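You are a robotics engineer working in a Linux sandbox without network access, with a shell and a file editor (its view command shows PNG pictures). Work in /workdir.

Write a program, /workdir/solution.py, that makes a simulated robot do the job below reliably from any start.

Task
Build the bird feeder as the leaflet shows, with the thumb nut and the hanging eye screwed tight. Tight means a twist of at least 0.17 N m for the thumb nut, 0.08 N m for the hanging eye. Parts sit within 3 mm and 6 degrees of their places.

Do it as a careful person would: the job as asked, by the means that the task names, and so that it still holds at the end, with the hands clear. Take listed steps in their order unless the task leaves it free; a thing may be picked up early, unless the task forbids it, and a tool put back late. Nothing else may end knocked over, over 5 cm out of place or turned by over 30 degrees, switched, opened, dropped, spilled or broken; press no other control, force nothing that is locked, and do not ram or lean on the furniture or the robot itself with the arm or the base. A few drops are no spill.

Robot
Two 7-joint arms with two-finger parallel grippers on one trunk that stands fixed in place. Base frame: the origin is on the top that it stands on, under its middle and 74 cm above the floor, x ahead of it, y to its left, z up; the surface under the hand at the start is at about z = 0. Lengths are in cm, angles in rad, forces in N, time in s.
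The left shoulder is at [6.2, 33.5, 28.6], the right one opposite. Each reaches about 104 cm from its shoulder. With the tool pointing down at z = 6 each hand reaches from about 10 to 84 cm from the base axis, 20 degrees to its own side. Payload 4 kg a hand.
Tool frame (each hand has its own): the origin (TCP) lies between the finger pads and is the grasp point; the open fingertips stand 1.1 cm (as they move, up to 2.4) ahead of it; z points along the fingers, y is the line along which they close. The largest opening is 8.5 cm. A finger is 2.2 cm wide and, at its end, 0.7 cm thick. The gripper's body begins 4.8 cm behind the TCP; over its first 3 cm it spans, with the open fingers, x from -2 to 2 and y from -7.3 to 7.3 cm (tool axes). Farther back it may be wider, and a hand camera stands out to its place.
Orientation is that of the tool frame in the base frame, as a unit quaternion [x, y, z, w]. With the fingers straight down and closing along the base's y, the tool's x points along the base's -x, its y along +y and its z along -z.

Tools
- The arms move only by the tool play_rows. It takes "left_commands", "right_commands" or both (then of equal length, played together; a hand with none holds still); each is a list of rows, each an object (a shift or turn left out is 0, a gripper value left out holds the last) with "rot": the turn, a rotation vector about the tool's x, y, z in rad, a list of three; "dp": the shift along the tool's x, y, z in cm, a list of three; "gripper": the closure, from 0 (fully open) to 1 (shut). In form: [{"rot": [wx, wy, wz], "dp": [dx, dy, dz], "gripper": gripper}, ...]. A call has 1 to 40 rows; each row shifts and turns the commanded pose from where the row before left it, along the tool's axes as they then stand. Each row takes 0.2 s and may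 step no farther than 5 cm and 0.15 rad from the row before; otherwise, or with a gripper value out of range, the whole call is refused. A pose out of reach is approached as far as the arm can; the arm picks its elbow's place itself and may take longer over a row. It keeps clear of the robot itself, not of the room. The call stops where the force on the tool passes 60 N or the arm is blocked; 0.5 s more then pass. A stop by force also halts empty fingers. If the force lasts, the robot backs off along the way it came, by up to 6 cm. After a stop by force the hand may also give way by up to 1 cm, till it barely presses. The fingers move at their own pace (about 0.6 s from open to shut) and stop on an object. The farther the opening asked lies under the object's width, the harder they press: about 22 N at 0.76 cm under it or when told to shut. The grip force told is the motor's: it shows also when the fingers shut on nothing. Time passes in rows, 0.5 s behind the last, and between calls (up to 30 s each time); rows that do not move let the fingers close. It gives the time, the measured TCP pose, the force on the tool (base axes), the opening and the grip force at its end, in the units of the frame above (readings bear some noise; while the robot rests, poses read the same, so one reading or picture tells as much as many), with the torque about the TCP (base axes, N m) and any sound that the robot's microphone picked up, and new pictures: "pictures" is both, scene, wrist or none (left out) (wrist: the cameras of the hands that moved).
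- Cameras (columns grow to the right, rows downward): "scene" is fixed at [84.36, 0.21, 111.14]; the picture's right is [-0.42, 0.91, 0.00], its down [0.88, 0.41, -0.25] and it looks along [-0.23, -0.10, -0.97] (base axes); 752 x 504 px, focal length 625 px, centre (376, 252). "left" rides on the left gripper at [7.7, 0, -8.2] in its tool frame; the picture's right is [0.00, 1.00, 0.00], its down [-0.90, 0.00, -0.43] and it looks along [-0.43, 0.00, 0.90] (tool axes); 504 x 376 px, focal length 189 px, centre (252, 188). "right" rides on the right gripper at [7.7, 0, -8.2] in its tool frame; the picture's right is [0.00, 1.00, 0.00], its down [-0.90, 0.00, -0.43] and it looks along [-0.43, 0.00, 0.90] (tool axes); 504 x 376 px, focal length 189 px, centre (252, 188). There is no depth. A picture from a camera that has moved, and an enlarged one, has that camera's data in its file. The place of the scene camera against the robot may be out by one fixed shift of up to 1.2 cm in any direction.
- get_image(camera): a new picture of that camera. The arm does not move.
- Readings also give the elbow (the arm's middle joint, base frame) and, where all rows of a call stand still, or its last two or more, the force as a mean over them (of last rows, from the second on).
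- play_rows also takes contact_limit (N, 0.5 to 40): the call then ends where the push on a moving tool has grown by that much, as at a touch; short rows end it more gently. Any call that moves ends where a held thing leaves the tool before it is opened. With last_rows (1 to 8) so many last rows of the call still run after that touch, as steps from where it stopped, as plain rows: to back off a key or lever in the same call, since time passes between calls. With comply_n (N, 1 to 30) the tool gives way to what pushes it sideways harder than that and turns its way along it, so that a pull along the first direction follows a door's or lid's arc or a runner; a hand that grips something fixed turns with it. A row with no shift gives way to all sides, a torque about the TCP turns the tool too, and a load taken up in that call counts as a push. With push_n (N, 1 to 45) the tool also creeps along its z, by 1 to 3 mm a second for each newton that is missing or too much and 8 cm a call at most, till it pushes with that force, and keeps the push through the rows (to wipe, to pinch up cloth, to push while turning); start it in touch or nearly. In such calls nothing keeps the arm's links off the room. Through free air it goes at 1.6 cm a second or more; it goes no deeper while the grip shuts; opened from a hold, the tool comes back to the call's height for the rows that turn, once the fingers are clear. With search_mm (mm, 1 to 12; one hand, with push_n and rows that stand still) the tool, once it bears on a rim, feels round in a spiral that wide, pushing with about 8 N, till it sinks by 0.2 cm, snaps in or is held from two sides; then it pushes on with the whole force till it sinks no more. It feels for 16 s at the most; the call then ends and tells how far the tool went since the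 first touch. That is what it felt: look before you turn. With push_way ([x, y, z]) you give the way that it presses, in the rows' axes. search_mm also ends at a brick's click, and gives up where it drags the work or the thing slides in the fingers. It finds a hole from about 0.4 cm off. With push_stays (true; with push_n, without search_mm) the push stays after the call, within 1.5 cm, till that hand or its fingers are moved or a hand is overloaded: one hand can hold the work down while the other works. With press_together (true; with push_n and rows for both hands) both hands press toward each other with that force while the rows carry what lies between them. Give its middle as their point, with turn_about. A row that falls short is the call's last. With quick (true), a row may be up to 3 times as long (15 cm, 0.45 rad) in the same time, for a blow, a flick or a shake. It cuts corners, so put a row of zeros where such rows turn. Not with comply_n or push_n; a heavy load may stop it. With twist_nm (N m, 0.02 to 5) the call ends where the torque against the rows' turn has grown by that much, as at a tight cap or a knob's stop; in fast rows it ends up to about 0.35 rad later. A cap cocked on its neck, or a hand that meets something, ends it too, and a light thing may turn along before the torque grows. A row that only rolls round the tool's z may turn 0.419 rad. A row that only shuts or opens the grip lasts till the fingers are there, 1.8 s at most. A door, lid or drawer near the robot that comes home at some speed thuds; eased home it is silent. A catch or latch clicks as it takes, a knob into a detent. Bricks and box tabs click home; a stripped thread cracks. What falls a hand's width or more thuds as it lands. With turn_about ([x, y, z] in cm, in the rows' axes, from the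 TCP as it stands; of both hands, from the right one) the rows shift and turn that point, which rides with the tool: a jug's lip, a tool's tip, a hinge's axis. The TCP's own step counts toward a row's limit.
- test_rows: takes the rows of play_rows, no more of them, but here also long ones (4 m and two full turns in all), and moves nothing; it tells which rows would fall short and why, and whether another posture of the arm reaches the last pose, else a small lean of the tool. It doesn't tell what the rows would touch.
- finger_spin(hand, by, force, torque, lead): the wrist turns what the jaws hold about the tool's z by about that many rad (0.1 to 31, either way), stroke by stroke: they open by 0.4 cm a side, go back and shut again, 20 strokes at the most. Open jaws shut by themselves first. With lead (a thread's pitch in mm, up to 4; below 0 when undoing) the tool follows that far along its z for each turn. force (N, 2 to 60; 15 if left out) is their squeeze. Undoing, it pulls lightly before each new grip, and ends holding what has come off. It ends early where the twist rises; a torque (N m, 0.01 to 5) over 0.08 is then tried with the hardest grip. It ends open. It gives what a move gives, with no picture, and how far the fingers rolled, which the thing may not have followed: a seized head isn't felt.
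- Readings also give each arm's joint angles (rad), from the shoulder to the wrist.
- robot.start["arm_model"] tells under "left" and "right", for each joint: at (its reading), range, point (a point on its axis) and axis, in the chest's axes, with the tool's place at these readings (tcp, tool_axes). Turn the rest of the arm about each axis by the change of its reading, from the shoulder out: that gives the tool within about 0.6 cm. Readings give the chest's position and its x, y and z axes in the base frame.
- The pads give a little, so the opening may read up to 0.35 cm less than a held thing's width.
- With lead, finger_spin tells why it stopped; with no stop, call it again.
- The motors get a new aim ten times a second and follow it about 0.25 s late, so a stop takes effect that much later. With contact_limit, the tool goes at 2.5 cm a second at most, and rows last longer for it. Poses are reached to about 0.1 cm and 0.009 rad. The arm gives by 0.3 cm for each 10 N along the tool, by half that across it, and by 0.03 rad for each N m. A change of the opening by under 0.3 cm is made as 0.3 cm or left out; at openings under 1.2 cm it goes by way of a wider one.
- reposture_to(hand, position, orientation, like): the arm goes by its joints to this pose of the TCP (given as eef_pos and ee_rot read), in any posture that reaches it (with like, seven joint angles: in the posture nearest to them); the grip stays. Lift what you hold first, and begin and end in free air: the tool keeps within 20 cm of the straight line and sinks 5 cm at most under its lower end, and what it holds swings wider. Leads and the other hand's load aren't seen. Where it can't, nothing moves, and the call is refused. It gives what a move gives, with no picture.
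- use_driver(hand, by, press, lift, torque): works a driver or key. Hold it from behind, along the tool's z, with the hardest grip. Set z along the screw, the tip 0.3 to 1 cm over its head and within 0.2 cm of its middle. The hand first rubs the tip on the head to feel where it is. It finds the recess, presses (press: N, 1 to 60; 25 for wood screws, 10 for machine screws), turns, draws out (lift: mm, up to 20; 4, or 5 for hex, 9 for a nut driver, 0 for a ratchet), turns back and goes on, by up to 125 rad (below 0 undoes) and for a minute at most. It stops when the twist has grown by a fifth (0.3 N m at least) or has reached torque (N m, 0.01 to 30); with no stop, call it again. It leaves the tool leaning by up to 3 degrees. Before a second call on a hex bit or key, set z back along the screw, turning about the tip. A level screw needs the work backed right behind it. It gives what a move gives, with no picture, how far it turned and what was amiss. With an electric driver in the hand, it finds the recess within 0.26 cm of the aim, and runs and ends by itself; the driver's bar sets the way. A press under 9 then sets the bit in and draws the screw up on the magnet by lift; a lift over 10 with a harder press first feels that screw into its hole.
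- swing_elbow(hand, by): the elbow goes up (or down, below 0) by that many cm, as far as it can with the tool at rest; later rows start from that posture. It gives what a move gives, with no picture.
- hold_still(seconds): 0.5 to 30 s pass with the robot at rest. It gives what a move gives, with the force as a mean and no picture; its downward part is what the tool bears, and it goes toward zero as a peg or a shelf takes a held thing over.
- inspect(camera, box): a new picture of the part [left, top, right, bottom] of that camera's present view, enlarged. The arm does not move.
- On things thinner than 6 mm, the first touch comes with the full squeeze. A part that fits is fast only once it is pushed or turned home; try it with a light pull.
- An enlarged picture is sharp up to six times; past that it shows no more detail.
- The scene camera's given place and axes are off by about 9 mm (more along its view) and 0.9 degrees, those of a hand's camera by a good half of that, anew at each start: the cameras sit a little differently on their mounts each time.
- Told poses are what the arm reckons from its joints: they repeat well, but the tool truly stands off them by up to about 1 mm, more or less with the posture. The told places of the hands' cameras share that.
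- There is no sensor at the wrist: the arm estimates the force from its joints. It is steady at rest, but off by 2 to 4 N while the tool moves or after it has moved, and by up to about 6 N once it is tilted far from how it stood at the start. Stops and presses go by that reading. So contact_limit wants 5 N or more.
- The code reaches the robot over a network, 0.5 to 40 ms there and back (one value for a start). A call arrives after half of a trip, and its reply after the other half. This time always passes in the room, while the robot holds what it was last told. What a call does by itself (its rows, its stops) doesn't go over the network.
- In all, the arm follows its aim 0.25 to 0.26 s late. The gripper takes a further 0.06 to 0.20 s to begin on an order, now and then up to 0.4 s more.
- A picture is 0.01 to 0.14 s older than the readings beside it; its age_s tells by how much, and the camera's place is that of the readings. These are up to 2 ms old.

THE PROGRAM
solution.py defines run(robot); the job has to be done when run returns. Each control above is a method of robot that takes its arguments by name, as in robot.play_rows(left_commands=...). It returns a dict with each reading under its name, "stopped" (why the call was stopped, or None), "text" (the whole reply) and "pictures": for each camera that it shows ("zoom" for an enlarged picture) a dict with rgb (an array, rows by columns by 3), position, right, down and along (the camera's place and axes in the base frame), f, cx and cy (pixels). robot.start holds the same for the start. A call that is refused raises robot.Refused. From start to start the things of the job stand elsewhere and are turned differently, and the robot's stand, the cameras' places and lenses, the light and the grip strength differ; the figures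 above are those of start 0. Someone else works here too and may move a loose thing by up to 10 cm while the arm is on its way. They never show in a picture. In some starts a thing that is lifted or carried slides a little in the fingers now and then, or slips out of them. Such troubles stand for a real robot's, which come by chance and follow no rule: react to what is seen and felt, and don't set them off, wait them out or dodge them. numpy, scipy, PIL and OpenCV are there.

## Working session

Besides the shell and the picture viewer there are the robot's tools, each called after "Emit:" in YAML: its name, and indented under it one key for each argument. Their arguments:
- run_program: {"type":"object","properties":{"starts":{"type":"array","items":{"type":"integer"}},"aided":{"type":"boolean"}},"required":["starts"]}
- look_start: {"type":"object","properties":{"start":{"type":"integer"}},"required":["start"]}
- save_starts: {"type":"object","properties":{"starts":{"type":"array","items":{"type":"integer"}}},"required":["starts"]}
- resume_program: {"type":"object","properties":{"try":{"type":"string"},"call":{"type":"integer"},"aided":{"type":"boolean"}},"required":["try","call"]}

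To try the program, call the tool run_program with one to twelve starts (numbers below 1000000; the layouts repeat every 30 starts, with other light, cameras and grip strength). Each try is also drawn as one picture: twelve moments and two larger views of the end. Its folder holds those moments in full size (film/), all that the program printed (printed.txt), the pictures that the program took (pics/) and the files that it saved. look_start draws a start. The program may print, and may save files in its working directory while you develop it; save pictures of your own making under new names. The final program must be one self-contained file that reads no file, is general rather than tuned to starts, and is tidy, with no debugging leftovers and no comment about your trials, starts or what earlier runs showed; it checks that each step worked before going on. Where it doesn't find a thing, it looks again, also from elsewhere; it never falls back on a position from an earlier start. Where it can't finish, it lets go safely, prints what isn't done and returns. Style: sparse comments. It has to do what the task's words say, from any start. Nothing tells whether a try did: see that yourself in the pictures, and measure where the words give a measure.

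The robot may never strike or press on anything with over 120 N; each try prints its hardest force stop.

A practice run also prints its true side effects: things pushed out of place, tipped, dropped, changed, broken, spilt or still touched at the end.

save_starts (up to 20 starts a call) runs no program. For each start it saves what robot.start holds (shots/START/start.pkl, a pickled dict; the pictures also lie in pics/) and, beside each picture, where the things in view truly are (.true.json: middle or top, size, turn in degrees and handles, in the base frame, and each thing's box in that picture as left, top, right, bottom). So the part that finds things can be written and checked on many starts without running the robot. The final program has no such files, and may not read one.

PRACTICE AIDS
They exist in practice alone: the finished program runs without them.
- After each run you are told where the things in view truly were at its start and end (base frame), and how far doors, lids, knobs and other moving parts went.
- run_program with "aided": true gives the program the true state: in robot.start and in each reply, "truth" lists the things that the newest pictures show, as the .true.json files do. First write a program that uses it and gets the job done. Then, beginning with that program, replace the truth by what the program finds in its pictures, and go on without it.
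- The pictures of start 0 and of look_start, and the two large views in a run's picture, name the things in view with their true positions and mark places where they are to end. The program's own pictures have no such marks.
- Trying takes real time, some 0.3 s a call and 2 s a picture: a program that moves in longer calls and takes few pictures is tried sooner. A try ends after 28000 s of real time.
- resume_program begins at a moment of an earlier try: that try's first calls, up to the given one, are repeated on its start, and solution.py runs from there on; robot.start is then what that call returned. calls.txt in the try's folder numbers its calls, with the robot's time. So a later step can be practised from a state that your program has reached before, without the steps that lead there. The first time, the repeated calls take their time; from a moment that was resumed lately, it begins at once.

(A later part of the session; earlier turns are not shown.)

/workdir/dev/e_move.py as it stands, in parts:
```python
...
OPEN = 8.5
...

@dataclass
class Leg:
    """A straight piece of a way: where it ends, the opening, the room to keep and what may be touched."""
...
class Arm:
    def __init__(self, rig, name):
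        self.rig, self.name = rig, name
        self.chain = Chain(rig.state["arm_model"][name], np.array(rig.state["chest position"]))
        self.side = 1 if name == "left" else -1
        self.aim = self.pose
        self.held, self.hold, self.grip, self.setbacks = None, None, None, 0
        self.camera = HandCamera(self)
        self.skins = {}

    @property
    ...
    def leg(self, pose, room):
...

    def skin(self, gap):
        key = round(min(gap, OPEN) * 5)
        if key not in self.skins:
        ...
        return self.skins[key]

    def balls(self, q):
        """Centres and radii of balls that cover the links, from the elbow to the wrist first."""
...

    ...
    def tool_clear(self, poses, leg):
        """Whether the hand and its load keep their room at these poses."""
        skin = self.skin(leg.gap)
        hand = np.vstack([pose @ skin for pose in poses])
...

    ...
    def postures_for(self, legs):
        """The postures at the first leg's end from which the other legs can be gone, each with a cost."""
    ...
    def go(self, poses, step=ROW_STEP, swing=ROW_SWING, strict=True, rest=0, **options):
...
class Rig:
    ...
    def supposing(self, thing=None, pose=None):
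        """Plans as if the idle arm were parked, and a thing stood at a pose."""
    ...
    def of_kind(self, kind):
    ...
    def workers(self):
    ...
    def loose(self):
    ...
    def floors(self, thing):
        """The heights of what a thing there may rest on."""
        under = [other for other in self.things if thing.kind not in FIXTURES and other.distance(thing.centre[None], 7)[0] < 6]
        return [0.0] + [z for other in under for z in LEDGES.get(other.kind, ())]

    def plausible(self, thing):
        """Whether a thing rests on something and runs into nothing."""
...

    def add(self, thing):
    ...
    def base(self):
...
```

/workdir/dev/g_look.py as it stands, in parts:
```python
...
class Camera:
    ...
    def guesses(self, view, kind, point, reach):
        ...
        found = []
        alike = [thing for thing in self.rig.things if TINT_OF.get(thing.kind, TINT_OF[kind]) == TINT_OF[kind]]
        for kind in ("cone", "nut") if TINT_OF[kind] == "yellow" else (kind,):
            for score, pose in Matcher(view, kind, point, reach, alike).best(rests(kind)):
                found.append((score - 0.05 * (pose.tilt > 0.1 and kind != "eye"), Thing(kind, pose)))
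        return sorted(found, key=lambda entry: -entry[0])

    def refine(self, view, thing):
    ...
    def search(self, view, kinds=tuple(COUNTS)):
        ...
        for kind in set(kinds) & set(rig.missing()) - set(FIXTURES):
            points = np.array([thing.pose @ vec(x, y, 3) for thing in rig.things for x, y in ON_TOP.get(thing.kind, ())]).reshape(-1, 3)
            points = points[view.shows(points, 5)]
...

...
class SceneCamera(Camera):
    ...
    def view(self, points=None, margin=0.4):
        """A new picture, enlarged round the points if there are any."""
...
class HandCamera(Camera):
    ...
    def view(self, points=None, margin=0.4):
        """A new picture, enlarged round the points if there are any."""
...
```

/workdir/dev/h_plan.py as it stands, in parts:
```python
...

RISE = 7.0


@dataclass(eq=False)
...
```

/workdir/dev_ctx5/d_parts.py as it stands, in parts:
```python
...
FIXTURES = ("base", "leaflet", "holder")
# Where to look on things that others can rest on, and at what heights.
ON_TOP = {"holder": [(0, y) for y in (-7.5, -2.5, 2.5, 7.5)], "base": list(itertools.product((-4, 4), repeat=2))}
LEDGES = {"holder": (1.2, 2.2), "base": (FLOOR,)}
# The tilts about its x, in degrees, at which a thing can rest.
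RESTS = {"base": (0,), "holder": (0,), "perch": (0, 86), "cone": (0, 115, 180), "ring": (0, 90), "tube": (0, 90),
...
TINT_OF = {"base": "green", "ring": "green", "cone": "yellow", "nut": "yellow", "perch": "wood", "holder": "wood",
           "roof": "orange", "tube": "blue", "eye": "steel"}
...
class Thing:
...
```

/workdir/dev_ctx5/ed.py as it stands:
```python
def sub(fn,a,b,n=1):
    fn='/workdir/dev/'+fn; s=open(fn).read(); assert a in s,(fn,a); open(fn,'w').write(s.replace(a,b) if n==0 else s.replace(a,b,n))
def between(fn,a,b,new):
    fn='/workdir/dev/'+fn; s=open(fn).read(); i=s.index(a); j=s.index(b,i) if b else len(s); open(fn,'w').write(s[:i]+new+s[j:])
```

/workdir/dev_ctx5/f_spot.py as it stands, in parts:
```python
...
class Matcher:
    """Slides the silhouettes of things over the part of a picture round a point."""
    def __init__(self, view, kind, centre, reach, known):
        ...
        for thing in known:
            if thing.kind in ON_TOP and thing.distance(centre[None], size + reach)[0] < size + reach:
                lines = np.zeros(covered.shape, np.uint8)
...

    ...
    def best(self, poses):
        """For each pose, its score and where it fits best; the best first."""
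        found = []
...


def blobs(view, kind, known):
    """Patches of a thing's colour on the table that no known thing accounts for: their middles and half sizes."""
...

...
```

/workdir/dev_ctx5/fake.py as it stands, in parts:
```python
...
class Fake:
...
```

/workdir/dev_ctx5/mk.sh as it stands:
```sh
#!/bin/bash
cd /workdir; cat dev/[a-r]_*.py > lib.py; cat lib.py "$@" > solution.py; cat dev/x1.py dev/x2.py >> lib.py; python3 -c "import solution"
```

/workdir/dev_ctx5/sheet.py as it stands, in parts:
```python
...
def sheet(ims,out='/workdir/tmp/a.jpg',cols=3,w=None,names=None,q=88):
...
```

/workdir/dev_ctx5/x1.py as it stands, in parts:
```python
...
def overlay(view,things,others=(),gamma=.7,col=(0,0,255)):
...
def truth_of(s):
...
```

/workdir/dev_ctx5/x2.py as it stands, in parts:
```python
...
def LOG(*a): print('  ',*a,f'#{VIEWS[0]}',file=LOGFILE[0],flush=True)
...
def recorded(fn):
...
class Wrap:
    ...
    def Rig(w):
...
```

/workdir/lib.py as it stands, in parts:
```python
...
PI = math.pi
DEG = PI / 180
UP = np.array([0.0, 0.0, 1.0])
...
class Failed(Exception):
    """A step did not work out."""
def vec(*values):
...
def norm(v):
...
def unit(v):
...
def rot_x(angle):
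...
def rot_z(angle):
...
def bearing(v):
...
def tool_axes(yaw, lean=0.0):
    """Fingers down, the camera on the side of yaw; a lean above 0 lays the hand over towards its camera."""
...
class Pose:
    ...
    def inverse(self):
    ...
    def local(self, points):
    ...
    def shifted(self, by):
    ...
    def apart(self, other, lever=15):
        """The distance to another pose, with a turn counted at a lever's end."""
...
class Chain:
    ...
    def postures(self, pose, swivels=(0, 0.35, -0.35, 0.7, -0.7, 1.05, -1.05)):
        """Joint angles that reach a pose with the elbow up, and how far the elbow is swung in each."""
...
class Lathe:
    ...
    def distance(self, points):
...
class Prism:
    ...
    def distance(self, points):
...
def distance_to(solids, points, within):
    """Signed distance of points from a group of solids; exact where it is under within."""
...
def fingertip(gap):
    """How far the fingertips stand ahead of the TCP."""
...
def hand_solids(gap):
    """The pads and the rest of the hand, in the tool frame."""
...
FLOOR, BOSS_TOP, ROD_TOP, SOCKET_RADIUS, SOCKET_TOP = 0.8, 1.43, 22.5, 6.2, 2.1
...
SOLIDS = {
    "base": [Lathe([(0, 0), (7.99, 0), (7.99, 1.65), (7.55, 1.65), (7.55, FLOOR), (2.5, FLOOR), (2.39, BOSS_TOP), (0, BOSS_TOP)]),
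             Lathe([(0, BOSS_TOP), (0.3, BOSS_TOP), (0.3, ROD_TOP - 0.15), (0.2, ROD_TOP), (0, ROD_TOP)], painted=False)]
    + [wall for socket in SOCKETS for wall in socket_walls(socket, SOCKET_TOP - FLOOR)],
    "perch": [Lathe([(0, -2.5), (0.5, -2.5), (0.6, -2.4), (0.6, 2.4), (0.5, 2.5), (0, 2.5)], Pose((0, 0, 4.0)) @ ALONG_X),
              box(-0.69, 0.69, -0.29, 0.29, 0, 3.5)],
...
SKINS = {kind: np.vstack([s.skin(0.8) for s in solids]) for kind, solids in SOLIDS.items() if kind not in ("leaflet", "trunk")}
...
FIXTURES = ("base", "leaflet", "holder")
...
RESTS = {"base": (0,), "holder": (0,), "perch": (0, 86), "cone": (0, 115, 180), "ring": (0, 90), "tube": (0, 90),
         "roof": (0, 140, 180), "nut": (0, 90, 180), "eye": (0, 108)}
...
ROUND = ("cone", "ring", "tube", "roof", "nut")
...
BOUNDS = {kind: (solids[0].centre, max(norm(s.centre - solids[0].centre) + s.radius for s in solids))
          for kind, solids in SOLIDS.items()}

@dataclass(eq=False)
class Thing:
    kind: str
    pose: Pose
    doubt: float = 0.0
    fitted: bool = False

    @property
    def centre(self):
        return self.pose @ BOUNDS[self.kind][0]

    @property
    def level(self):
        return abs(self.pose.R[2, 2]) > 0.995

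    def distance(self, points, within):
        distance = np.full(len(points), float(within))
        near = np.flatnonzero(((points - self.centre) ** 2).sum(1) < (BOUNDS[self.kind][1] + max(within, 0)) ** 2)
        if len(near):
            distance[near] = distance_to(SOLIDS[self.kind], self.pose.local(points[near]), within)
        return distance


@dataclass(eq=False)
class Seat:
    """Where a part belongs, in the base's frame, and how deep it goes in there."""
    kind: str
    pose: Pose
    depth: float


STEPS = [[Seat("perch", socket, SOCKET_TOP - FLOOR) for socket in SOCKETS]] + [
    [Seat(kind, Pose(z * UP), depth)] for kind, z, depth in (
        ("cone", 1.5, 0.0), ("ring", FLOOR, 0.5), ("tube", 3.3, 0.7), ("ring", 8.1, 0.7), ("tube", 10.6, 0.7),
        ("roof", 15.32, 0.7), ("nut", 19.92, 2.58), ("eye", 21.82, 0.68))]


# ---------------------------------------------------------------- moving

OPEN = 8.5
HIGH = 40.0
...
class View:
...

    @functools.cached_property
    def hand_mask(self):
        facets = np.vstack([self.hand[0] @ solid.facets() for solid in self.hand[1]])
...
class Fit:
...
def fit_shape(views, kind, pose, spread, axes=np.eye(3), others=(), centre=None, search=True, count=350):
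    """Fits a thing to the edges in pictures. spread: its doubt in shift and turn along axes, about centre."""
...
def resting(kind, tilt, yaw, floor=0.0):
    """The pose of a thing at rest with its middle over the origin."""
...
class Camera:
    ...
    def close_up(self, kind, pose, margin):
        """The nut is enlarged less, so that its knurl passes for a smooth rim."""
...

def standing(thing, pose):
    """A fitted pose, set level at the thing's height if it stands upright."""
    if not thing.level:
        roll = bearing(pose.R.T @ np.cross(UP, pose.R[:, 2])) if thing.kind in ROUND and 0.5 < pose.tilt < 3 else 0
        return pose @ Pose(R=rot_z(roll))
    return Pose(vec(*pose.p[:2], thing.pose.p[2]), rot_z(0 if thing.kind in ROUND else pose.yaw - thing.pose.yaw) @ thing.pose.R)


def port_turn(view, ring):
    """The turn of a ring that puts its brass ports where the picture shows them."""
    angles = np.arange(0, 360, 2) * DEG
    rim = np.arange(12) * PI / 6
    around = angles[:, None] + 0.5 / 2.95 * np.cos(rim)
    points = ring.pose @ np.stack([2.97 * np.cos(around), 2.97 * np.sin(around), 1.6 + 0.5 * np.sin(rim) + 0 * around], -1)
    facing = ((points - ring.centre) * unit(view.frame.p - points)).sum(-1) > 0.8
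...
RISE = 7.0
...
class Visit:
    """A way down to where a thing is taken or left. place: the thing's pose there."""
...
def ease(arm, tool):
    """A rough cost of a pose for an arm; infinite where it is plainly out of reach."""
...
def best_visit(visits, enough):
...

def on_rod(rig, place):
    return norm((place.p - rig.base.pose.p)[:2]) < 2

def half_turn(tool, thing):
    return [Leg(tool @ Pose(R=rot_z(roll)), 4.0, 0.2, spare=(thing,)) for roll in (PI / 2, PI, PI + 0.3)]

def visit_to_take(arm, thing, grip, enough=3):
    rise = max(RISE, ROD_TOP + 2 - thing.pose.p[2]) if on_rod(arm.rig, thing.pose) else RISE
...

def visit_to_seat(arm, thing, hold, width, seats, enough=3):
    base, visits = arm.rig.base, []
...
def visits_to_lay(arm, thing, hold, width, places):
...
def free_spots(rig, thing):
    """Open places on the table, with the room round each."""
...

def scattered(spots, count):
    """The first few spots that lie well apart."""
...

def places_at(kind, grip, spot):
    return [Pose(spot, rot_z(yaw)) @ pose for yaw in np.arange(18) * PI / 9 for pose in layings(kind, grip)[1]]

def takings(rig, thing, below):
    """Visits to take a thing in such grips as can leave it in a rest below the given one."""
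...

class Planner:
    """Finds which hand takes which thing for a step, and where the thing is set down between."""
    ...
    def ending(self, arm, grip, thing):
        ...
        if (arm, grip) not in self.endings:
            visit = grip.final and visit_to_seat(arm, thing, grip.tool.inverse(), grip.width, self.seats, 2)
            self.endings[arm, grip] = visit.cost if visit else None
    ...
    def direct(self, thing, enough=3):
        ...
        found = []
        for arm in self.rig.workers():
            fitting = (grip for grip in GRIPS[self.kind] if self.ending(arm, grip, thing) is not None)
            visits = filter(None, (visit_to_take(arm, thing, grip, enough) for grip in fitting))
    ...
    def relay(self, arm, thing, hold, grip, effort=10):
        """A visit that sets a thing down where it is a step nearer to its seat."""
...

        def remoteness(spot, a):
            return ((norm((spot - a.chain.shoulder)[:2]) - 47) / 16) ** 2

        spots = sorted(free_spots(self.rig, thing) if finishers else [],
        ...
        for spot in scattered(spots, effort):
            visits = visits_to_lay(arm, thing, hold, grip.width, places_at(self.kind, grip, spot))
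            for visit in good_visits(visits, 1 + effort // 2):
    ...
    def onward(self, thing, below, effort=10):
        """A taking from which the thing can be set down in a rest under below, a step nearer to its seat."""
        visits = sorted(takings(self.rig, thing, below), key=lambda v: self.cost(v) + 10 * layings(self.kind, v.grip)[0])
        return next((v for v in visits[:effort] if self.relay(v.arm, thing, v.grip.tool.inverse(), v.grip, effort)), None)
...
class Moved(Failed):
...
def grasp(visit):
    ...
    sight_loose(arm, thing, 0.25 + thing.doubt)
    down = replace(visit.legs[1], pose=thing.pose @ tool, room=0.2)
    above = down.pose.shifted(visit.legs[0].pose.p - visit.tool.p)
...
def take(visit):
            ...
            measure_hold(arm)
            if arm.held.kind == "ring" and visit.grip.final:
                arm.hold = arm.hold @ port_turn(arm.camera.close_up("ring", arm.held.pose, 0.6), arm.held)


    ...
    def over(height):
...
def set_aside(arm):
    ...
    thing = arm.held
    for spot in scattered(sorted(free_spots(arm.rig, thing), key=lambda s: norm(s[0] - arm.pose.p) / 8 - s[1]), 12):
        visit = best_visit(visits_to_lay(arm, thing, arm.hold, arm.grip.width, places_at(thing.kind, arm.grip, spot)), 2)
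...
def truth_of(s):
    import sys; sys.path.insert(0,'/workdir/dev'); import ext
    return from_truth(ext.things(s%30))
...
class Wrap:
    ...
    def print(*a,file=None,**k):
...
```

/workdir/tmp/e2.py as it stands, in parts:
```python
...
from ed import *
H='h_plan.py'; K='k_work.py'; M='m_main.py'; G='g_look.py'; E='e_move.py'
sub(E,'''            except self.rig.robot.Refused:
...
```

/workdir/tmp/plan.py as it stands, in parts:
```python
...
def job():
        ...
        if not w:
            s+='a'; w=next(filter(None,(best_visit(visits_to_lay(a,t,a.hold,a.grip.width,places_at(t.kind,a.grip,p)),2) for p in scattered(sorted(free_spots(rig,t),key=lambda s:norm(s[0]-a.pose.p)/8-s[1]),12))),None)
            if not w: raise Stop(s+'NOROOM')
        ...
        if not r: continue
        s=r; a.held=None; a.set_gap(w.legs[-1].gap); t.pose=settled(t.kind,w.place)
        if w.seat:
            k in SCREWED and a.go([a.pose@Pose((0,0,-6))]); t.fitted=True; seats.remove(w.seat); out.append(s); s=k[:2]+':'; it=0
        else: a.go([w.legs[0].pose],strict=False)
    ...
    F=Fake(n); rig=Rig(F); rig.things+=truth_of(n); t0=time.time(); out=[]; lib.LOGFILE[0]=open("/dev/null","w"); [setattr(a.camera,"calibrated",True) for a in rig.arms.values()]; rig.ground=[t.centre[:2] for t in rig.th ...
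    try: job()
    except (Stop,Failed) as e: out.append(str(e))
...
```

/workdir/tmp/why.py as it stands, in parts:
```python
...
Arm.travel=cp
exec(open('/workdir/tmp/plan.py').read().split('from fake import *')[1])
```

```bash
cd /workdir && cat > tmp/e3.py <<'EOF'
import sys; sys.path.insert(0,'/workdir/dev')
from ed import *
H='h_plan.py'; K='k_work.py'; M='m_main.py'; G='g_look.py'; E='e_move.py'
between(H,'@dataclass(eq=False)\nclass Grip','@dataclass\nclass Visit','''@dataclass(eq=False)
class Grip:
    """A way to hold a thing: the tool's pose in the thing's frame. A final one can bring it into its seat."""
    tool: Pose
    width: float
    cost: float
    final: bool


def grips(height, width, depth, leans, spins=(0,), cost=0.0):
    """Final grips that pinch a thing's axis at a height, that deep between the fingertips; leans and spins in degrees."""
    found = []
    for (rank, lean), spin in itertools.product(enumerate(leans), spins):
        R = tool_axes(spin * DEG, lean * DEG)
        found.append(Grip(Pose(height * UP - (fingertip(width) - depth) * R[:, 2], R), width, cost + 0.25 * rank, True))
    return found


GRIPS = {
    "perch": grips(4.0, 5.0, 1.2, (22, 32, 14, 42), (90,)),
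    "cone": grips(2.9, 1.8, 0.9, (36, 43)),
    "ring": grips(3.35, 5.9, 1.1, (36, 41), (0, 15, 30, 45, 60, 75)),
    "tube": grips(3.8, 5.0, 1.3, (36, 43)),
    "roof": grips(3.8, 2.36, 1.0, (0,)) + grips(4.2, 2.36, 0.85, (15, -15), cost=0.5),
    "nut": grips(1.0, 2.5, 0.7, (0,)),
    "eye": grips(2.56, 0.56, 0.9, (0,)),
}
# Where a thing can be pinched: a point, an axis, the width, and whether it is round about that axis or flat across it.
PINCHES = {
    "perch": [((0, 0, 4), 0, 5.0, False), ((1.9, 0, 4), 0, 1.2, True), ((-1.9, 0, 4), 0, 1.2, True), ((0, 0, 1.8), 0, 1.38, False)],
    "cone": [((0, 0, 2.5), 2, 1.8, True), ((0, 0, 0.2), 2, 4.1, True)],
    "ring": [((0, 0, 1.6), 2, 5.9, True), ((0, 2.7, 1.6), 2, 3.18, False)],
    "tube": [((0, 0, 2.9), 2, 5.0, True), ((0, 2.3, 2.7), 2, 5.47, False)],
    "roof": [((0, 0, 4.0), 2, 2.36, True)],
    "nut": [((0, 0, 1.0), 2, 2.5, True), ((0, 0, 0.75), 2, 1.5, False)],
    "eye": [((0, 0, 0.8), 2, 2.0, True), ((0, 0, 2.56), 0, 2.7, False), ((0, 0, 2.9), 1, 0.56, False)],
}
# A part that is let go with so much tilt, in degrees, drops flat on its foot.
TIPS = {"cone": (20, 33), "ring": (20,), "tube": (12,), "nut": (20,)}


@functools.cache
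def hand_skin(gap):
    pads, rest = hand_solids(gap)
    return np.vstack([s.skin(0.6) for s in pads] + [s.skin(1.0 if s.radius < 5 else 1.5) for s in rest])


@functools.cache
def makeshift_grips(kind, up):
    """Grips with the jaws level, as deep as the ground allows, for a thing that has that side up."""
    found, up = [], unit(up)
    floor = (SKINS[kind] @ up).min()
    for rank, (point, axis, width, circular) in enumerate(PINCHES[kind]):
        axis, skin = np.eye(3)[axis], hand_skin(width + 0.15)
        if not circular and abs(axis @ up) > 0.3:
            continue
        side = unit(np.cross(up, axis) + vec(0, 1e-6, 0))
        frame = np.column_stack([np.cross(side, up), side, up] if circular else [side, np.cross(up, side), up])
        for yaw, lean, depth in itertools.product((0, PI), (0, 20, -20, 30, -30, 40, -40, 50, -50, 60, -60), (1.2, 0.5)):
            R = frame @ tool_axes(yaw, lean * DEG)
            tool = Pose(point - (fingertip(width) - depth) * R[:, 2], R)
            rise = max(0.0, floor + 0.09 - (tool @ skin @ up).min())
            for tool in (tool.shifted((rise + more) * up) for more in (0, 0.2, 0.4)):
                x, _, z = tool.local(point)
                if abs(x) < 0.85 and fingertip(width) - z > 0.25 and distance_to(SOLIDS[kind], tool @ skin, 0.1).min() > 0.02:
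                    cost = 0.3 * rank + abs(lean) / 80 + max(0, 0.9 + z - fingertip(width))
                    found.append(Grip(tool, width, cost, False))
                    break
    return found


def symmetries(kind):
    """The turns of an upright thing that leave it the same."""
    count = 2 if kind in ("perch", "eye") else 4 if kind == "ring" else 24
    return [Pose(R=rot_z(2 * PI * k / count)) for k in range(count)]


def rest_of(thing):
    """Which of its rests a thing is in; the upright one is 0, and any other pose comes last."""
    rests = RESTS[thing.kind]
    return next((k for k, tilt in enumerate(rests) if abs(tilt * DEG - thing.pose.tilt) < 0.2), len(rests))


@functools.cache
def layings(kind, grip):
    """The best rest in which a thing can be left from a grip, and its poses as it is let go."""
    skin = hand_skin(grip.width)
    for rank, tilt in enumerate(RESTS[kind]):
        for tip in (0,) + TIPS.get(kind, ()) * (rank == 0):
            poses = [resting(kind, tilt + tip, 0) @ Pose(R=rot_z(k * PI / 2)) for k in range(4 if tilt + tip else 1)]
            poses += [resting(kind, 180 - tip, 0) @ Pose(R=rot_z(k * PI)) for k in (0, 1) if kind in ("ring", "tube") and not rank]
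            tools = [(pose, pose @ grip.tool) for pose in poses[::1 if kind in ROUND else 2]]
            poses = [pose for pose, tool in tools if tool.R[2, 2] < (-0.45 if kind in TIPS else -0.3)
                     and abs(tool.R[2, 1]) < 0.1 and (tool @ skin)[:, 2].min() > 0.07]
            if poses:
                return rank, poses
    poses = [Pose(R=tool_axes(0, lean * DEG)) @ grip.tool.inverse() for lean in (0, 20, -20, 40, -40)]
    points = np.vstack([SKINS[kind], grip.tool @ skin])
    poses = [pose.shifted(-vec(*(pose @ BOUNDS[kind][0])[:2], (pose @ points)[:, 2].min())) for pose in poses]
    return len(RESTS[kind]), [min(poses, key=lambda pose: (pose @ BOUNDS[kind][0])[2])]


def settled(kind, pose):
    """How a thing lies once it has been let go."""
    if kind in ("ring", "tube") and pose.tilt > 2.5:
        return Pose((pose @ (2 * BOUNDS[kind][0])) * vec(1, 1, 0))
    return Pose(pose.p * vec(1, 1, 0)) if kind in TIPS and 0.05 < pose.tilt < 0.7 else pose


''')
between(H,'def on_rod','def half_turn','''def on_rod(rig, thing):
    return norm((thing.centre - rig.base.pose.p)[:2]) < 2.6


''')
between(H,'def visit_to_take','def visit_to_seat','''def ways_to_take(arm, thing, grip):
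    rise = max(RISE, ROD_TOP + 4 - thing.centre[2]) if on_rod(arm.rig, thing) else RISE
    spun = thing.pose.tilt < 0.3 if grip.final else thing.level and thing.kind in ROUND
    for symmetry in symmetries(thing.kind if grip.final else "nut") if spun else [Pose()]:
        tool = thing.pose @ symmetry @ grip.tool
        cost = grip.cost + ease(arm, tool)
        for margin, room, extra in ((1.0, 0.3, 0.0), (0.5, 0.3, 1.0), (0.4, 0.05, 4.0)) if cost < math.inf else ():
            gap = min(grip.width + 2 * margin, OPEN)
            legs = [Leg(tool.shifted(rise * UP), gap, 1.0), Leg(tool, gap, room, spare=(thing,), table=0.06),
                    Leg(tool, grip.width, room / 3, spare=(thing,), table=0.06)] + half_turn(tool, thing) * thing.fitted
            yield Visit(arm, thing, legs, thing.pose, cost + extra, grip)


def visit_to_take(arm, thing, grip, enough=3):
    return best_visit(ways_to_take(arm, thing, grip), enough)


''')
between(H,'def scattered','def places_at','''def good_spots(rig, thing, arm, takers, count):
    """A few roomy places, well apart, that are handy for an arm and for one of those that take over."""
    def remoteness(spot, a):
        return ((norm((spot - a.chain.shoulder)[:2]) - 47) / 16) ** 2

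    chosen = []
    for spot, _ in sorted(free_spots(rig, thing), key=lambda s: remoteness(s[0], arm) + min(remoteness(s[0], a) for a in takers) - s[1] / 2.5):
        if len(chosen) < count and all(norm(spot - other) > 7 for other in chosen):
            chosen.append(spot)
    return chosen


''')
between(H,'def takings','class Planner','''def takings(rig, thing, below, enough):
    """Visits to take a thing in makeshift grips that can leave it in a rest under below; the better rests first."""
    visits = []
    for grip in makeshift_grips(thing.kind, tuple(thing.pose.R[2].round(2) + 0.0)):
        rank = layings(thing.kind, grip)[0]
        for arm in rig.workers() if rank < below else ():
            visits += [replace(v, cost=v.cost + 10 * rank + (arm is not rig.active)) for v in ways_to_take(arm, thing, grip)]
    tried = []
    for visit in sorted(visits, key=lambda visit: visit.cost):
        if len(tried) < enough and all(other.arm is not visit.arm or other.tool.apart(visit.tool) > 4 for other in tried):
            if best_visit([visit], 1):
                tried.append(visit)
                yield visit


''')
sub(H,'visit = grip.final and visit_to_seat(','visit = visit_to_seat(')
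sub(H,'''        for arm in self.rig.workers():
            fitting''','''        for arm in self.rig.workers() if thing.pose.tilt < 0.3 else ():
            fitting''')
between(H,'\n        def remoteness(spot, a):\n            return','            visits = visits_to_lay(','''        for spot in good_spots(self.rig, thing, arm, finishers, effort) if finishers else ():
''')
between(H,'        visits = sorted(takings(self.rig, thing, below)',None,'''        visits = takings(self.rig, thing, min(below, len(RESTS[self.kind])), effort)
        return next((v for v in visits if self.relay(v.arm, thing, v.grip.tool.inverse(), v.grip, effort)), None)

    def shifting(self, thing):
        """Any taking, to leave the thing in the open however it falls."""
        return next((replace(visit, aside=True) for visit in takings(self.rig, thing, math.inf, 1)), None)

    def clearing(self, thing):
        """A taking of a part that stands in the way of another."""
        others = [other for other in self.rig.loose() if other.kind not in FIXTURES and 0 < norm(other.centre - thing.centre) < 20]
        others.sort(key=lambda other: norm(other.centre - thing.centre))
        for group in [[other] for other in others] + [others]:
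            with contextlib.ExitStack() as stack:
                for other in group:
                    stack.enter_context(self.rig.supposing(other, Pose(-100 * UP)))
                helps = self.shifting(thing)
            visit = helps and next(filter(None, map(self.shifting, group)), None)
            if visit:
                return visit
        return None

    def choose(self, things):
        """The best visit to take one of the things, the most awkward first, or else what is in their way."""
        for caution in (1.0, 0.4):
            with self.rig.supposing():
                self.rig.caution, self.endings = caution, {}
                visits = [min(found, key=lambda v: v.cost + (v.arm is not self.rig.active)) for found in map(self.direct, things) if found]
                if visits:
                    return max(visits, key=lambda visit: visit.cost - 2 * (visit.arm is not self.rig.active))
                ways = (lambda thing: self.onward(thing, rest_of(thing) + 1),) + (self.shifting, self.clearing) * (caution < 1)
                visit = next(filter(None, (way(thing) for way in ways for thing in things)), None)
                if visit:
                    return visit
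        self.rig.barred.clear()
        raise Failed(f"no way to take the {self.kind} is free")


''')
between(E,'    def skin(self, gap)','    def balls','')
sub(E,'        self.skins = {}\n','')
sub(E,'skin = self.skin(leg.gap)','skin = hand_skin(round(min(leg.gap, OPEN) * 5) / 5)')
s=open('/workdir/dev/'+H).read(); i=s.index('@functools.cache\ndef hand_skin'); j=s.index('@functools.cache\ndef makeshift')
open('/workdir/dev/c_solid.py','a').write(s[i:j]); sub(H,s[i:j],'')
sub(M,'''    for spot in scattered(sorted(free_spots(arm.rig, thing), key=lambda s: norm(s[0] - arm.pose.p) / 8 - s[1]), 12):''','''    for spot in good_spots(arm.rig, thing, arm, [arm], 12):''')
sub(K,'''            if arm.held.kind == "ring" and visit.grip.final:
                arm.hold = arm.hold @ port_turn(arm.camera.close_up("ring", arm.held.pose, 0.6), arm.held)
''','')
sub(K,'pose=thing.pose @ tool, room=0.2)','pose=thing.pose @ tool, room=0.6 * visit.legs[1].room, table=0.03)')
between(G,'def standing','def port_turn','''def standing(thing, pose):
    """A fitted pose made plain: level at the thing's height if it stands, in its rest if it lies on the table."""
    if thing.level:
        return Pose(vec(*pose.p[:2], thing.pose.p[2]), rot_z(0 if thing.kind in ROUND else pose.yaw - thing.pose.yaw) @ thing.pose.R)
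    if pose.tilt < 0.3:
        return pose
    roll = bearing(pose.R.T @ np.cross(UP, pose.R[:, 2]))
    pose = pose @ Pose(R=rot_z(roll if thing.kind in ROUND else PI * round(roll / PI)))
    centre = pose @ BOUNDS[thing.kind][0]
    lying = (resting(thing.kind, tilt, pose.yaw).shifted(centre * vec(1, 1, 0)) for tilt in RESTS[thing.kind])
    return next((rest for rest in lying if rest.apart(pose, 2) < 0.35), pose)


''')
EOF
python3 tmp/e3.py && bash dev/mk.sh dev/x1.py dev/x2.py dev/t_all.py && cat > tmp/gc.py <<'EOF'
import sys; sys.path.insert(0,'/workdir')
from lib import *
for kind in GRIPS:
    for tilt in RESTS[kind]:
        t0=time.time(); p=resting(kind,tilt,0); G=makeshift_grips(kind,tuple(p.R[2].round(2)+0.)); t1=time.time()
        out={}
        for g in G:
            T=p@g.tool; r,P=layings(kind,g); lean=round(math.asin(T.R[2,0])/DEG)
            out.setdefault((g.width,r),set()).add(lean)
        print(kind,tilt,len(G),round(t1-t0,1),round(time.time()-t1,1),' '.join(f'w{w}r{r}:{sorted(v)}'.replace(' ','') for (w,r),v in out.items()))
EOF
python3 tmp/gc.py
```

```text
perch 0 140 0.0 0.0 w5.0r0:[-60,-50,-40,-30,-20,0,20,30,40,50,60] w1.2r0:[-60,-50,-40,-30,-20,0,20,30,40,50,60] w1.38r0:[-50,50,60]
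perch 86 36 0.0 0.0 w5.0r2:[-40,-30,-20,0,20,30,40] w5.0r0:[-40,-30,-20,30,40] w1.2r1:[-40,0,40] w1.38r1:[0]
cone 0 44 0.0 0.0 w1.8r0:[-60,-50,-40,-30,-20,0,20,30,40,50,60]
cone 115 40 0.0 0.0 w4.1r1:[-50,-40,-30,-20,0,20,30,40,50,60] w4.1r0:[-50,-40,-30,-20,30,40,50,60]
cone 180 42 0.0 0.0 w4.1r2:[0] w4.1r1:[-60,-50,-40,-30,-20,20,30,40,50,60]
ring 0 40 0.0 0.0 w5.9r0:[-50,-40,-30,-20,0,20,30,40,50,60]
ring 90 88 0.0 0.0 w5.9r1:[0] w5.9r0:[-60,-50,-40,-30,-20,20,30,40,50,60] w3.18r1:[-60,-50,-40,-30,-20,0,20,30,40,50,60]
tube 0 44 0.0 0.0 w5.0r0:[-60,-50,-40,-30,-20,0,20,30,40,50,60]
tube 90 84 0.0 0.0 w5.0r1:[0,20] w5.0r0:[-50,-40,-30,-20,20,30,40,50,60] w5.47r1:[-60,-50,-40,-30,-20,0,20,30,40,50,60]
roof 0 44 0.0 0.0 w2.36r0:[-60,-50,-40,-30,-20,0,20,30,40,50,60]
roof 140 3 0.0 0.0 w2.36r1:[-50,50,60]
roof 180 0 0.0 0.0 
nut 0 40 0.0 0.0 w2.5r0:[-50,-40,-30,-20,0,20,30,40,50,60]
nut 90 80 0.0 0.0 w2.5r1:[-50,-40,-30,-20,0,20,30,40,50,60] w2.5r0:[-50,-40,-30,30,40,50,60] w1.5r1:[-50,-40,-30,-20,0,20,30,40,50,60]
nut 180 8 0.0 0.0 w2.5r2:[-40,0,40]
eye 0 120 0.0 0.0 w2.0r0:[-50,-40,-30,-20,0,20,30,40,50,60] w2.7r0:[-60,-50,-40,-30,-20,0,20,30,40,50,60] w0.56r0:[-60,-50,-40,-30,-20,0,20,30,40,50,60]
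eye 108 46 0.0 0.0 w2.0r1:[-50,-40,-30,-20,20,30,40,50,60] w2.7r1:[-50,-40,-30,-20,0,20,30,40,50] w2.7r0:[-50,-40]
```

```bash
cd /workdir && cat > tmp/e4.py <<'EOF'
import sys; sys.path.insert(0,'/workdir/dev')
from ed import *
H='h_plan.py'
sub(H,'''        axis, skin = np.eye(3)[axis], hand_skin(width + 0.15)
''','''        axis, shut, skin = np.eye(3)[axis], hand_skin(width), hand_skin(width + 0.15)
''')
sub(H,'floor + 0.09 - (tool @ skin @ up).min()','floor + 0.1 - (tool @ shut @ up).min()')
sub(H,'"nut": [((0, 0, 1.0), 2, 2.5, True), ','"nut": [((0, 0, 1.1), 2, 2.5, True), ((0, 0, 0.55), 2, 2.5, True), ')
sub('e_move.py','hand_skin(round(min(leg.gap, OPEN) * 5) / 5)','hand_skin(math.ceil(min(leg.gap, OPEN) * 10 - 0.3) / 10)')
EOF
python3 tmp/e4.py && bash dev/mk.sh dev/x1.py dev/x2.py dev/t_all.py && time python3 tmp/gc.py | grep -v "^[a-z]* 0 "
python3 - <<'EOF'
s=open('/workdir/tmp/plan.py').read()
s=s.replace("scattered(sorted(free_spots(rig,t),key=lambda s:norm(s[0]-a.pose.p)/8-s[1]),12)","good_spots(rig,t,a,[a],12)")
s=s.replace("t.pose=settled(t.kind,w.place)","t.pose=settled(t.kind,w.place)\n        if not w.seat and rest_of(t)==len(RESTS[t.kind]): t.pose=resting(t.kind,RESTS[t.kind][1],w.place.yaw).shifted(t.centre*vec(1,1,0))\n        if not w.seat: t.pose=standing(t,t.pose)")
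s=s.replace("    try: job()","""    R=np.random.default_rng(n+int(os.environ.get('DROP',0)))
    for t in rig.loose() if os.environ.get('DROP') else ():
        if t.kind not in FIXTURES+('roof',) and R.random()<.7:
            old=t.pose
            for _ in range(9):
                t.pose=resting(t.kind,R.choice(RESTS[t.kind][1:]),R.uniform(0,7)).shifted((old@BOUNDS[t.kind][0]+R.normal(0,3,3))*vec(1,1,0))
                if rig.plausible(t): break
            else: t.pose=old
    try: job()""")
open('/workdir/tmp/plan.py','w').write(s)
EOF
time (OMP_NUM_THREADS=1 python3 tmp/plan.py 5 10 29 & DROP=1 OMP_NUM_THREADS=1 python3 tmp/plan.py 0 2; wait)
```

```text
perch 86 28 0.0 0.0 w5.0r1:[-40,0,40] w5.0r0:[-40,40] w1.2r1:[-40,0,40] w1.38r1:[0]
cone 115 40 0.0 0.0 w4.1r1:[-50,-40,-30,-20,0,20,30,40,50,60] w4.1r0:[-50,-40,-30,-20,30,40,50,60]
cone 180 42 0.0 0.0 w4.1r2:[0] w4.1r1:[-60,-50,-40,-30,-20,20,30,40,50,60]
ring 90 88 0.0 0.0 w5.9r1:[0] w5.9r0:[-60,-50,-40,-30,-20,20,30,40,50,60] w3.18r1:[-60,-50,-40,-30,-20,0,20,30,40,50,60]
tube 90 84 0.0 0.0 w5.0r1:[0,20] w5.0r0:[-50,-40,-30,-20,20,30,40,50,60] w5.47r1:[-60,-50,-40,-30,-20,0,20,30,40,50,60]
roof 140 3 0.0 0.0 w2.36r1:[-50,50,60]
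roof 180 0 0.0 0.0 
nut 90 120 0.0 0.0 w2.5r1:[-50,-40,-30,-20,0,20,30,40,50,60] w2.5r0:[-50,-40,-30,-20,20,30,40,50,60] w1.5r1:[-50,-40,-30,-20,0,20,30,40,50,60]
nut 180 44 0.0 0.0 w2.5r2:[-50,-40,-30,-20,0,20,30,40,50,60] w2.5r1:[-50,50,60]
eye 108 43 0.0 0.0 w2.0r1:[-50,-40,-30,-20,20,30,40,50,60] w2.7r1:[-40,-30,-20,0,20,30,40] w2.7r0:[-40]
5 pe:r> pe:r> pe:r> pe:r^r> co:r> ri:r*> tu:r> ri:r> tu:r> ro:r> nu:l>* ey:r_r^*r*> sim 436 cpu 17
0 pe:r> pe:r_*l^l> pe:l^r> pe:r*_*r^r> co:r/*r> ri:r>* tu:r> ri:r_r> tu:r/*r> ro:r> nu:r/r> ey:r_r^*r*> sim 531 cpu 19
10 pe:r> pe:r> pe:r> pe:r*> co:r> ri:r*> tu:r*> ri:r> tu:r> ro:r> nu:r>* ey:r_*l^l> sim 360 cpu 16
29 pe:l> pe:l> pe:l> pe:l!?a^l!?a^l!?a^l!?a^l!?a^l!?a^l!?a^l!?a^LOOP sim 111 cpu 6
2 pe:r> pe:r^*r> pe:r_r*^r> pe:r_r^l> co:l*/l> ri:l/l> tu:l> ri:l_l> tu:l^l> ro:r^*r> nu:r> ey:r_r^r> sim 447 cpu 21
real	0m0.842s
user	0m0.960s
sys	0m0.044s

real	0m40.322s
user	1m19.675s
sys	0m0.200s
```

```bash
cd /workdir && cat > tmp/e5.py <<'EOF'
import sys; sys.path.insert(0,'/workdir/dev')
from ed import *
H='h_plan.py'
sub(H,'''        for yaw, lean, depth in itertools.product((0, PI), (0, 20, -20, 30, -30, 40, -40, 50, -50, 60, -60), (1.2, 0.5)):
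            R = frame @ tool_axes(yaw, lean * DEG)
            tool = Pose(point - (fingertip(width) - depth) * R[:, 2], R)
''','''        for yaw, lean, (across, depth) in itertools.product((0, PI), LEANS, ((0, 1.2), (0.65, 0.5))):
            R = frame @ tool_axes(yaw, lean * DEG)
            tool = Pose(point - R @ vec(across * np.sign(lean), 0, fingertip(width) - depth), R)
''')
sub(H,'RISE = 7.0\n','RISE = 7.0\nLEANS = (0, 20, -20, 30, -30, 40, -40, 50, -50, 60, -60)\n')
EOF
python3 tmp/e5.py && bash dev/mk.sh dev/x1.py dev/x2.py dev/t_all.py && python3 tmp/gc.py | grep "perch\|eye\|nut"
cat > tmp/d29.py <<'EOF'
import sys; sys.path[:0]=['/workdir','/workdir/dev']
from fake import *
n=29;F=Fake(n); rig=Rig(F); rig.things+=truth_of(n); [setattr(a.camera,"calibrated",True) for a in rig.arms.values()]
for t in rig.things: print(t.kind,t.centre.round(),round(t.pose.yaw/DEG),end='; ')
print(); P=rig.of_kind('perch')
for s in STEPS[0]:
  print((rig.base.pose@s.pose).p.round())
  for a in rig.workers():
    for g in GRIPS['perch']:
        with rig.supposing():
            o=[]
            for sy in symmetries('perch'):
                tool=rig.base.pose@s.pose@sy@g.tool; legs=[Leg(tool.shifted(7*UP),5,1.),Leg(tool,6,.2),Leg(tool@Pose((0,0,-6)),6,.2)]
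                o.append((round(ease(a,tool),1),[t.kind for t in rig.things if t.distance(tool@hand_skin(6.),1).min()<.2],len(a.chain.postures(tool)[0]),len(a.postures_for(legs)[0])))
            if not any(visit_to_seat(b,P[0],h.tool.inverse(),5,[s]) for b in rig.workers() for h in GRIPS['perch']): print('  ',a.name,o)
EOF
python3 tmp/d29.py
```

```text
perch 0 134 0.1 0.0 w5.0r0:[-60,-50,-40,-30,-20,0,20,30,40,50,60] w1.2r0:[-60,-50,-40,-30,-20,0,20,30,40,50,60] w1.38r0:[60]
perch 86 78 0.0 0.0 w5.0r1:[-50,-40,-30,-20,0,20,30,40,50,60] w5.0r0:[-50,-40,-30,-20,30,40,50,60] w1.2r1:[-50,-40,-30,-20,0,20,30,40,50,60] w1.38r1:[0]
nut 0 66 0.0 0.0 w2.5r0:[-50,-40,-30,-20,0,20,30,40,50,60]
nut 90 120 0.0 0.0 w2.5r1:[-50,-40,-30,-20,0,20,30,40,50,60] w2.5r0:[-50,50,60] w1.5r1:[-50,-40,-30,-20,0,20,30,40,50,60]
nut 180 44 0.0 0.0 w2.5r2:[-50,-40,-30,-20,0,20,30,40,50,60]
eye 0 128 0.0 0.0 w2.0r0:[-50,-40,-30,-20,0,20,30,40,50,60] w2.7r0:[-60,-50,-40,-30,-20,0,20,30,40,50,60] w0.56r0:[-60,-50,-40,-30,-20,0,20,30,40,50,60]
eye 108 66 0.0 0.0 w2.0r1:[-50,-40,-30,-20,20,30,40,50,60] w2.7r1:[-50,-40,-30,-20,0,20,30,40,50,60] w2.7r0:[-50,-40,60]
trunk [0. 0. 6.] 0; base [23. 24.  1.] -162; perch [48. 39.  4.] -11; perch [28. 59.  4.] 100; perch [20. 46.  4.] -24; perch [23. 58.  4.] -44; cone [16. 39.  1.] -102; ring [ 6. 17.  2.] 23; tube [-2. 24.  3.] -177; ring [-11.  13.   2.] -121; tube [11.  7.  3.] -66; roof [59. 51.  3.] 165; nut [10. 46.  1.] 177; eye [40. 66.  1.] -91; holder [35. 43.  1.] -135; leaflet [58. 17. 13.] -132; 
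[20. 19.  1.]
[29. 21.  1.]
[26. 30.  1.]
[18. 27.  1.]
   left [(inf, ['base'], 0, 0), (inf, [], 0, 0)]
   left [(1.5, ['base'], 23, 0), (inf, [], 0, 0)]
   left [(inf, ['base'], 0, 0), (inf, [], 0, 0)]
   left [(1.1, ['base'], 21, 22), (inf, [], 0, 0)]
   right [(0.4, ['base'], 24, 0), (0.5, [], 24, 0)]
   right [(0.4, ['base'], 24, 0), (0.7, [], 22, 0)]
   right [(0.4, ['base'], 24, 0), (0.4, [], 24, 0)]
   right [(0.4, ['base'], 24, 24), (0.9, [], 20, 0)]
```

View /workdir/shots/29/pics/000_scene.png

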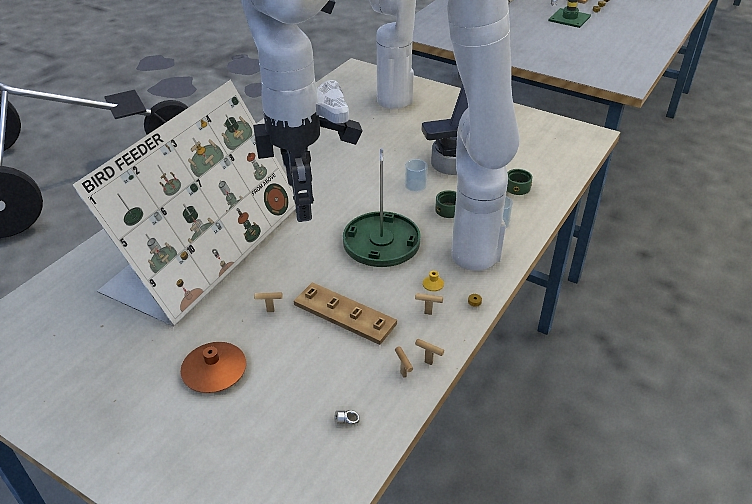

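```bash
cd /workdir && cat > tmp/e6.py <<'EOF'
import sys; sys.path.insert(0,'/workdir/dev')
from ed import *
H='h_plan.py'
sub(H,'(22, 32, 14, 42), (90,)),','(22, 32, 14, 42), (90,)) + grips(4.0, 1.2, 1.0, (32, 42), cost=4.0),')
sub(H,'((0, 1.2), (0.65, 0.5))','((0, 1.2), (0.65, 0.5), (-0.3, 0.5))')
EOF
python3 tmp/e6.py && bash dev/mk.sh dev/x1.py dev/x2.py dev/t_all.py && python3 tmp/gc.py | grep "nut"; OMP_NUM_THREADS=1 python3 tmp/plan.py 29; grep -n "confirm.*perch 0.[0-9]* 0.[6-9].*\[4[2-5]" runs/032_start10/log.txt | head -5
```

```text
nut 0 84 0.0 0.0 w2.5r0:[-50,-40,-30,-20,0,20,30,40,50,60]
nut 90 180 0.0 0.1 w2.5r1:[-50,-40,-30,-20,0,20,30,40,50,60] w2.5r0:[-50,-40,-30,-20,20,30,40,50,60] w1.5r1:[-50,-40,-30,-20,0,20,30,40,50,60]
nut 180 56 0.0 0.0 w2.5r2:[-50,-40,-30,-20,0,20,30,40,50,60] w2.5r1:[-30]
29 pe:l> pe:l> pe:l> pe:l^r*>* co:r*>* ri:r*>* tu:r*>* ri:r> tu:r> ro:l> nu:l*^l> ey:l^l>* sim 713 cpu 49
```

```bash
cd /workdir && cat > tmp/e7.py <<'EOF'
import sys; sys.path.insert(0,'/workdir/dev')
from ed import *
H='h_plan.py'; K='k_work.py'; M='m_main.py'; G='g_look.py'; E='e_move.py'; S='f_spot.py'; D='d_parts.py'
between(H,'            tools = [(pose, pose @ grip.tool)','            if poses:','''            tools = [(pose, pose @ grip.tool) for pose in poses[::1 if kind in ROUND else 2]]
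            drops = [(pose, 0.07 - (tool @ skin)[:, 2].min()) for pose, tool in tools
                     if tool.R[2, 2] < (-0.45 if kind in TIPS else -0.3) and abs(tool.R[2, 1]) < 0.1]
            poses = [pose.shifted(max(drop, 0) * UP) for pose, drop in drops if drop < (0.4 if rank else 0)]
''')
between(D,'# Where to look on things','# The tilts','''# The holder's sockets, and the heights at which a part may stand on it.
HOLDER_SOCKETS, LEDGES = (-7.5, -2.5, 2.5, 7.5), (1.2, 2.2)
''')
between(E,'''        under = [other for other in self.things if thing.kind not in FIXTURES''','    def plausible','''        near = thing.kind not in FIXTURES and any(h.distance(thing.centre[None], 7)[0] < 6 for h in self.of_kind("holder"))
        return (0.0,) + LEDGES * near

''')
sub(G,'[thing.pose @ vec(x, y, 3) for thing in rig.things for x, y in ON_TOP.get(thing.kind, ())]','[holder.pose @ vec(0, y, 3) for holder in rig.of_kind("holder") for y in HOLDER_SOCKETS]')
sub(S,'if thing.kind in ON_TOP and thing','if thing.kind in ("base", "holder") and thing')
sub(S,'''        """For each pose, its score and where it fits best; the best first."""''','''        """For each pose, its score and where it fits best."""''')
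sub(S,'        return sorted(found, key=lambda entry: -entry[0])\n','        return found\n')
sub(S,'''def blobs(view''','''def alike(things, kind):
    """The things that could be taken for a kind by their colour."""
    return [thing for thing in things if TINT_OF.get(thing.kind, TINT_OF[kind]) == TINT_OF[kind]]


def attitudes(kind):
    """Turns of a thing that cover all the ways it can look, about 20 degrees apart."""
    count = {"perch": 100, "eye": 100, "ring": 200, "tube": 200}.get(kind, 300)
    heights = 1 - (np.arange(count // 2 if kind in ("ring", "tube") else count) + 0.5) * 2 / count
    return [rot_z(2.39996 * k) @ rot_x(math.acos(z)) @ rot_z(roll)
            for k, z in enumerate(heights) for roll in np.arange(1 if kind in ROUND else 9) * PI / 9]


def locate(views, kind, point, reach, known):
    """Fits a thing that may lie any way at all round a point, from views of it from several sides."""
    middle, eyes = BOUNDS[kind][0], np.array([view.frame.p for view in views])
    poses = [Pose(point - R @ middle, R) for R in attitudes(kind)]
    guesses = []
    for matches in zip(*(Matcher(view, kind, point, reach, alike(known, kind)).best(poses) for view in views)):
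        for pair in itertools.combinations(range(len(views)), 2):
            rays = unit([matches[k][1] @ middle - eyes[k] for k in pair])
            square = np.eye(3) - rays[:, :, None] * rays[:, None]
            centre = np.linalg.solve(square.sum(0) + 1e-3 * np.eye(3), np.einsum("nij,nj->i", square, eyes[list(pair)]) + 1e-3 * point)
            miss = np.linalg.norm(np.einsum("nij,nj->ni", square, centre - eyes[list(pair)]), axis=1).sum()
            R = matches[0][1].R
            guesses.append((sum(matches[k][0] for k in pair) - 0.3 * max(0, miss - 0.3), Pose(centre - R @ middle, R)))
    tried, best = [], Fit(Pose(point))
    spread = vec(0.2, 0.2, 0.25, 0.12, 0.12, 0.12)
    for score, pose in sorted(guesses, key=lambda entry: -entry[0]):
        if len(tried) < 8 and best.support < 0.8 and all(pose.apart(other, 2) > 0.9 for other in tried):
            tried.append(pose)
            fit = fit_shape(views, kind, pose, spread, others=known, count=200)
            fit = fit_shape(views, kind, fit.pose, spread / 2, others=known)
            LOG('locate', kind, round(score, 2), round(fit.support, 2), fit.count, (fit.pose @ middle).round(1), round(fit.pose.tilt / DEG))
            if fit.count > 80 and fit.support > best.support:
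                best = fit
    return best


def blobs(view''')
sub(G,'''        alike = [thing for thing in self.rig.things if TINT_OF.get(thing.kind, TINT_OF[kind]) == TINT_OF[kind]]
''','')
sub(G,'Matcher(view, kind, point, reach, alike)','Matcher(view, kind, point, reach, alike(self.rig.things, kind))')
EOF
python3 tmp/e7.py && bash dev/mk.sh dev/x1.py dev/x2.py dev/t_all.py && cat > tmp/loc.py <<'EOF'
import sys; sys.path.insert(0,'/workdir/tmp')
from rp import *
from sheet import *
V=[recorded(f'/workdir/runs/032_start10/v_{k:03d}.pkl') for k in (69,110)]
known=[t for t in V[0].things]
t0=time.process_time(); f=locate(V,'perch',vec(44.5,-17,3),2.5,known); print(f.support,time.process_time()-t0)
T=Thing('perch',f.pose); sheet([overlay(v,[T],known) for v in V],cols=2,w=504)
for k in (70,84,108):
    v=recorded(f'/workdir/runs/032_start10/v_{k:03d}.pkl'); print(k,v.name,[(p.round(1),round(r,1)) for p,r in blobs(v,'perch',alike(V[0].things,'perch'))])
EOF
python3 tmp/loc.py; python3 tmp/gc.py | grep "nut 180"
```

```text
   locate perch 1.21 0.86 708 [ 45.3 -18.4   4. ] 66 #0
0.8646788597106934 7.387069565
70 scene [(array([ 43.6, -19. ,   1.5]), 2.4), (array([ 74.3, -32. ,   1.5]), 1.6), (array([45.1, 11. ,  1.5]), 1.5), (array([56.8,  1.5,  1.5]), 1.5), (array([29.4, 49.1,  1.5]), 5.5), (array([36.4, 42. ,  1.5]), 1.6), (array([42.6, 35.9,  1.5]), 5.5), (array([81.4, -2.8,  1.5]), 2.0), (array([85. , -6.4,  1.5]), 2.4), (array([ 95.9, -17.2,   1.5]), 1.5), (array([ 92.5, -13.8,   1.5]), 1.5)]
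84 right [(array([ 44.4, -18. ,   1.5]), 2.5)]
108 right [(array([ 45.7, -16.8,   1.5]), 2.8), (array([ 77.6, -37.2,   1.5]), 1.5)]
nut 180 56 0.0 0.0 w2.5r2:[-50,-40,-30,-20,0,20,30,40,50,60] w2.5r1:[-50,-30,50,60]
```

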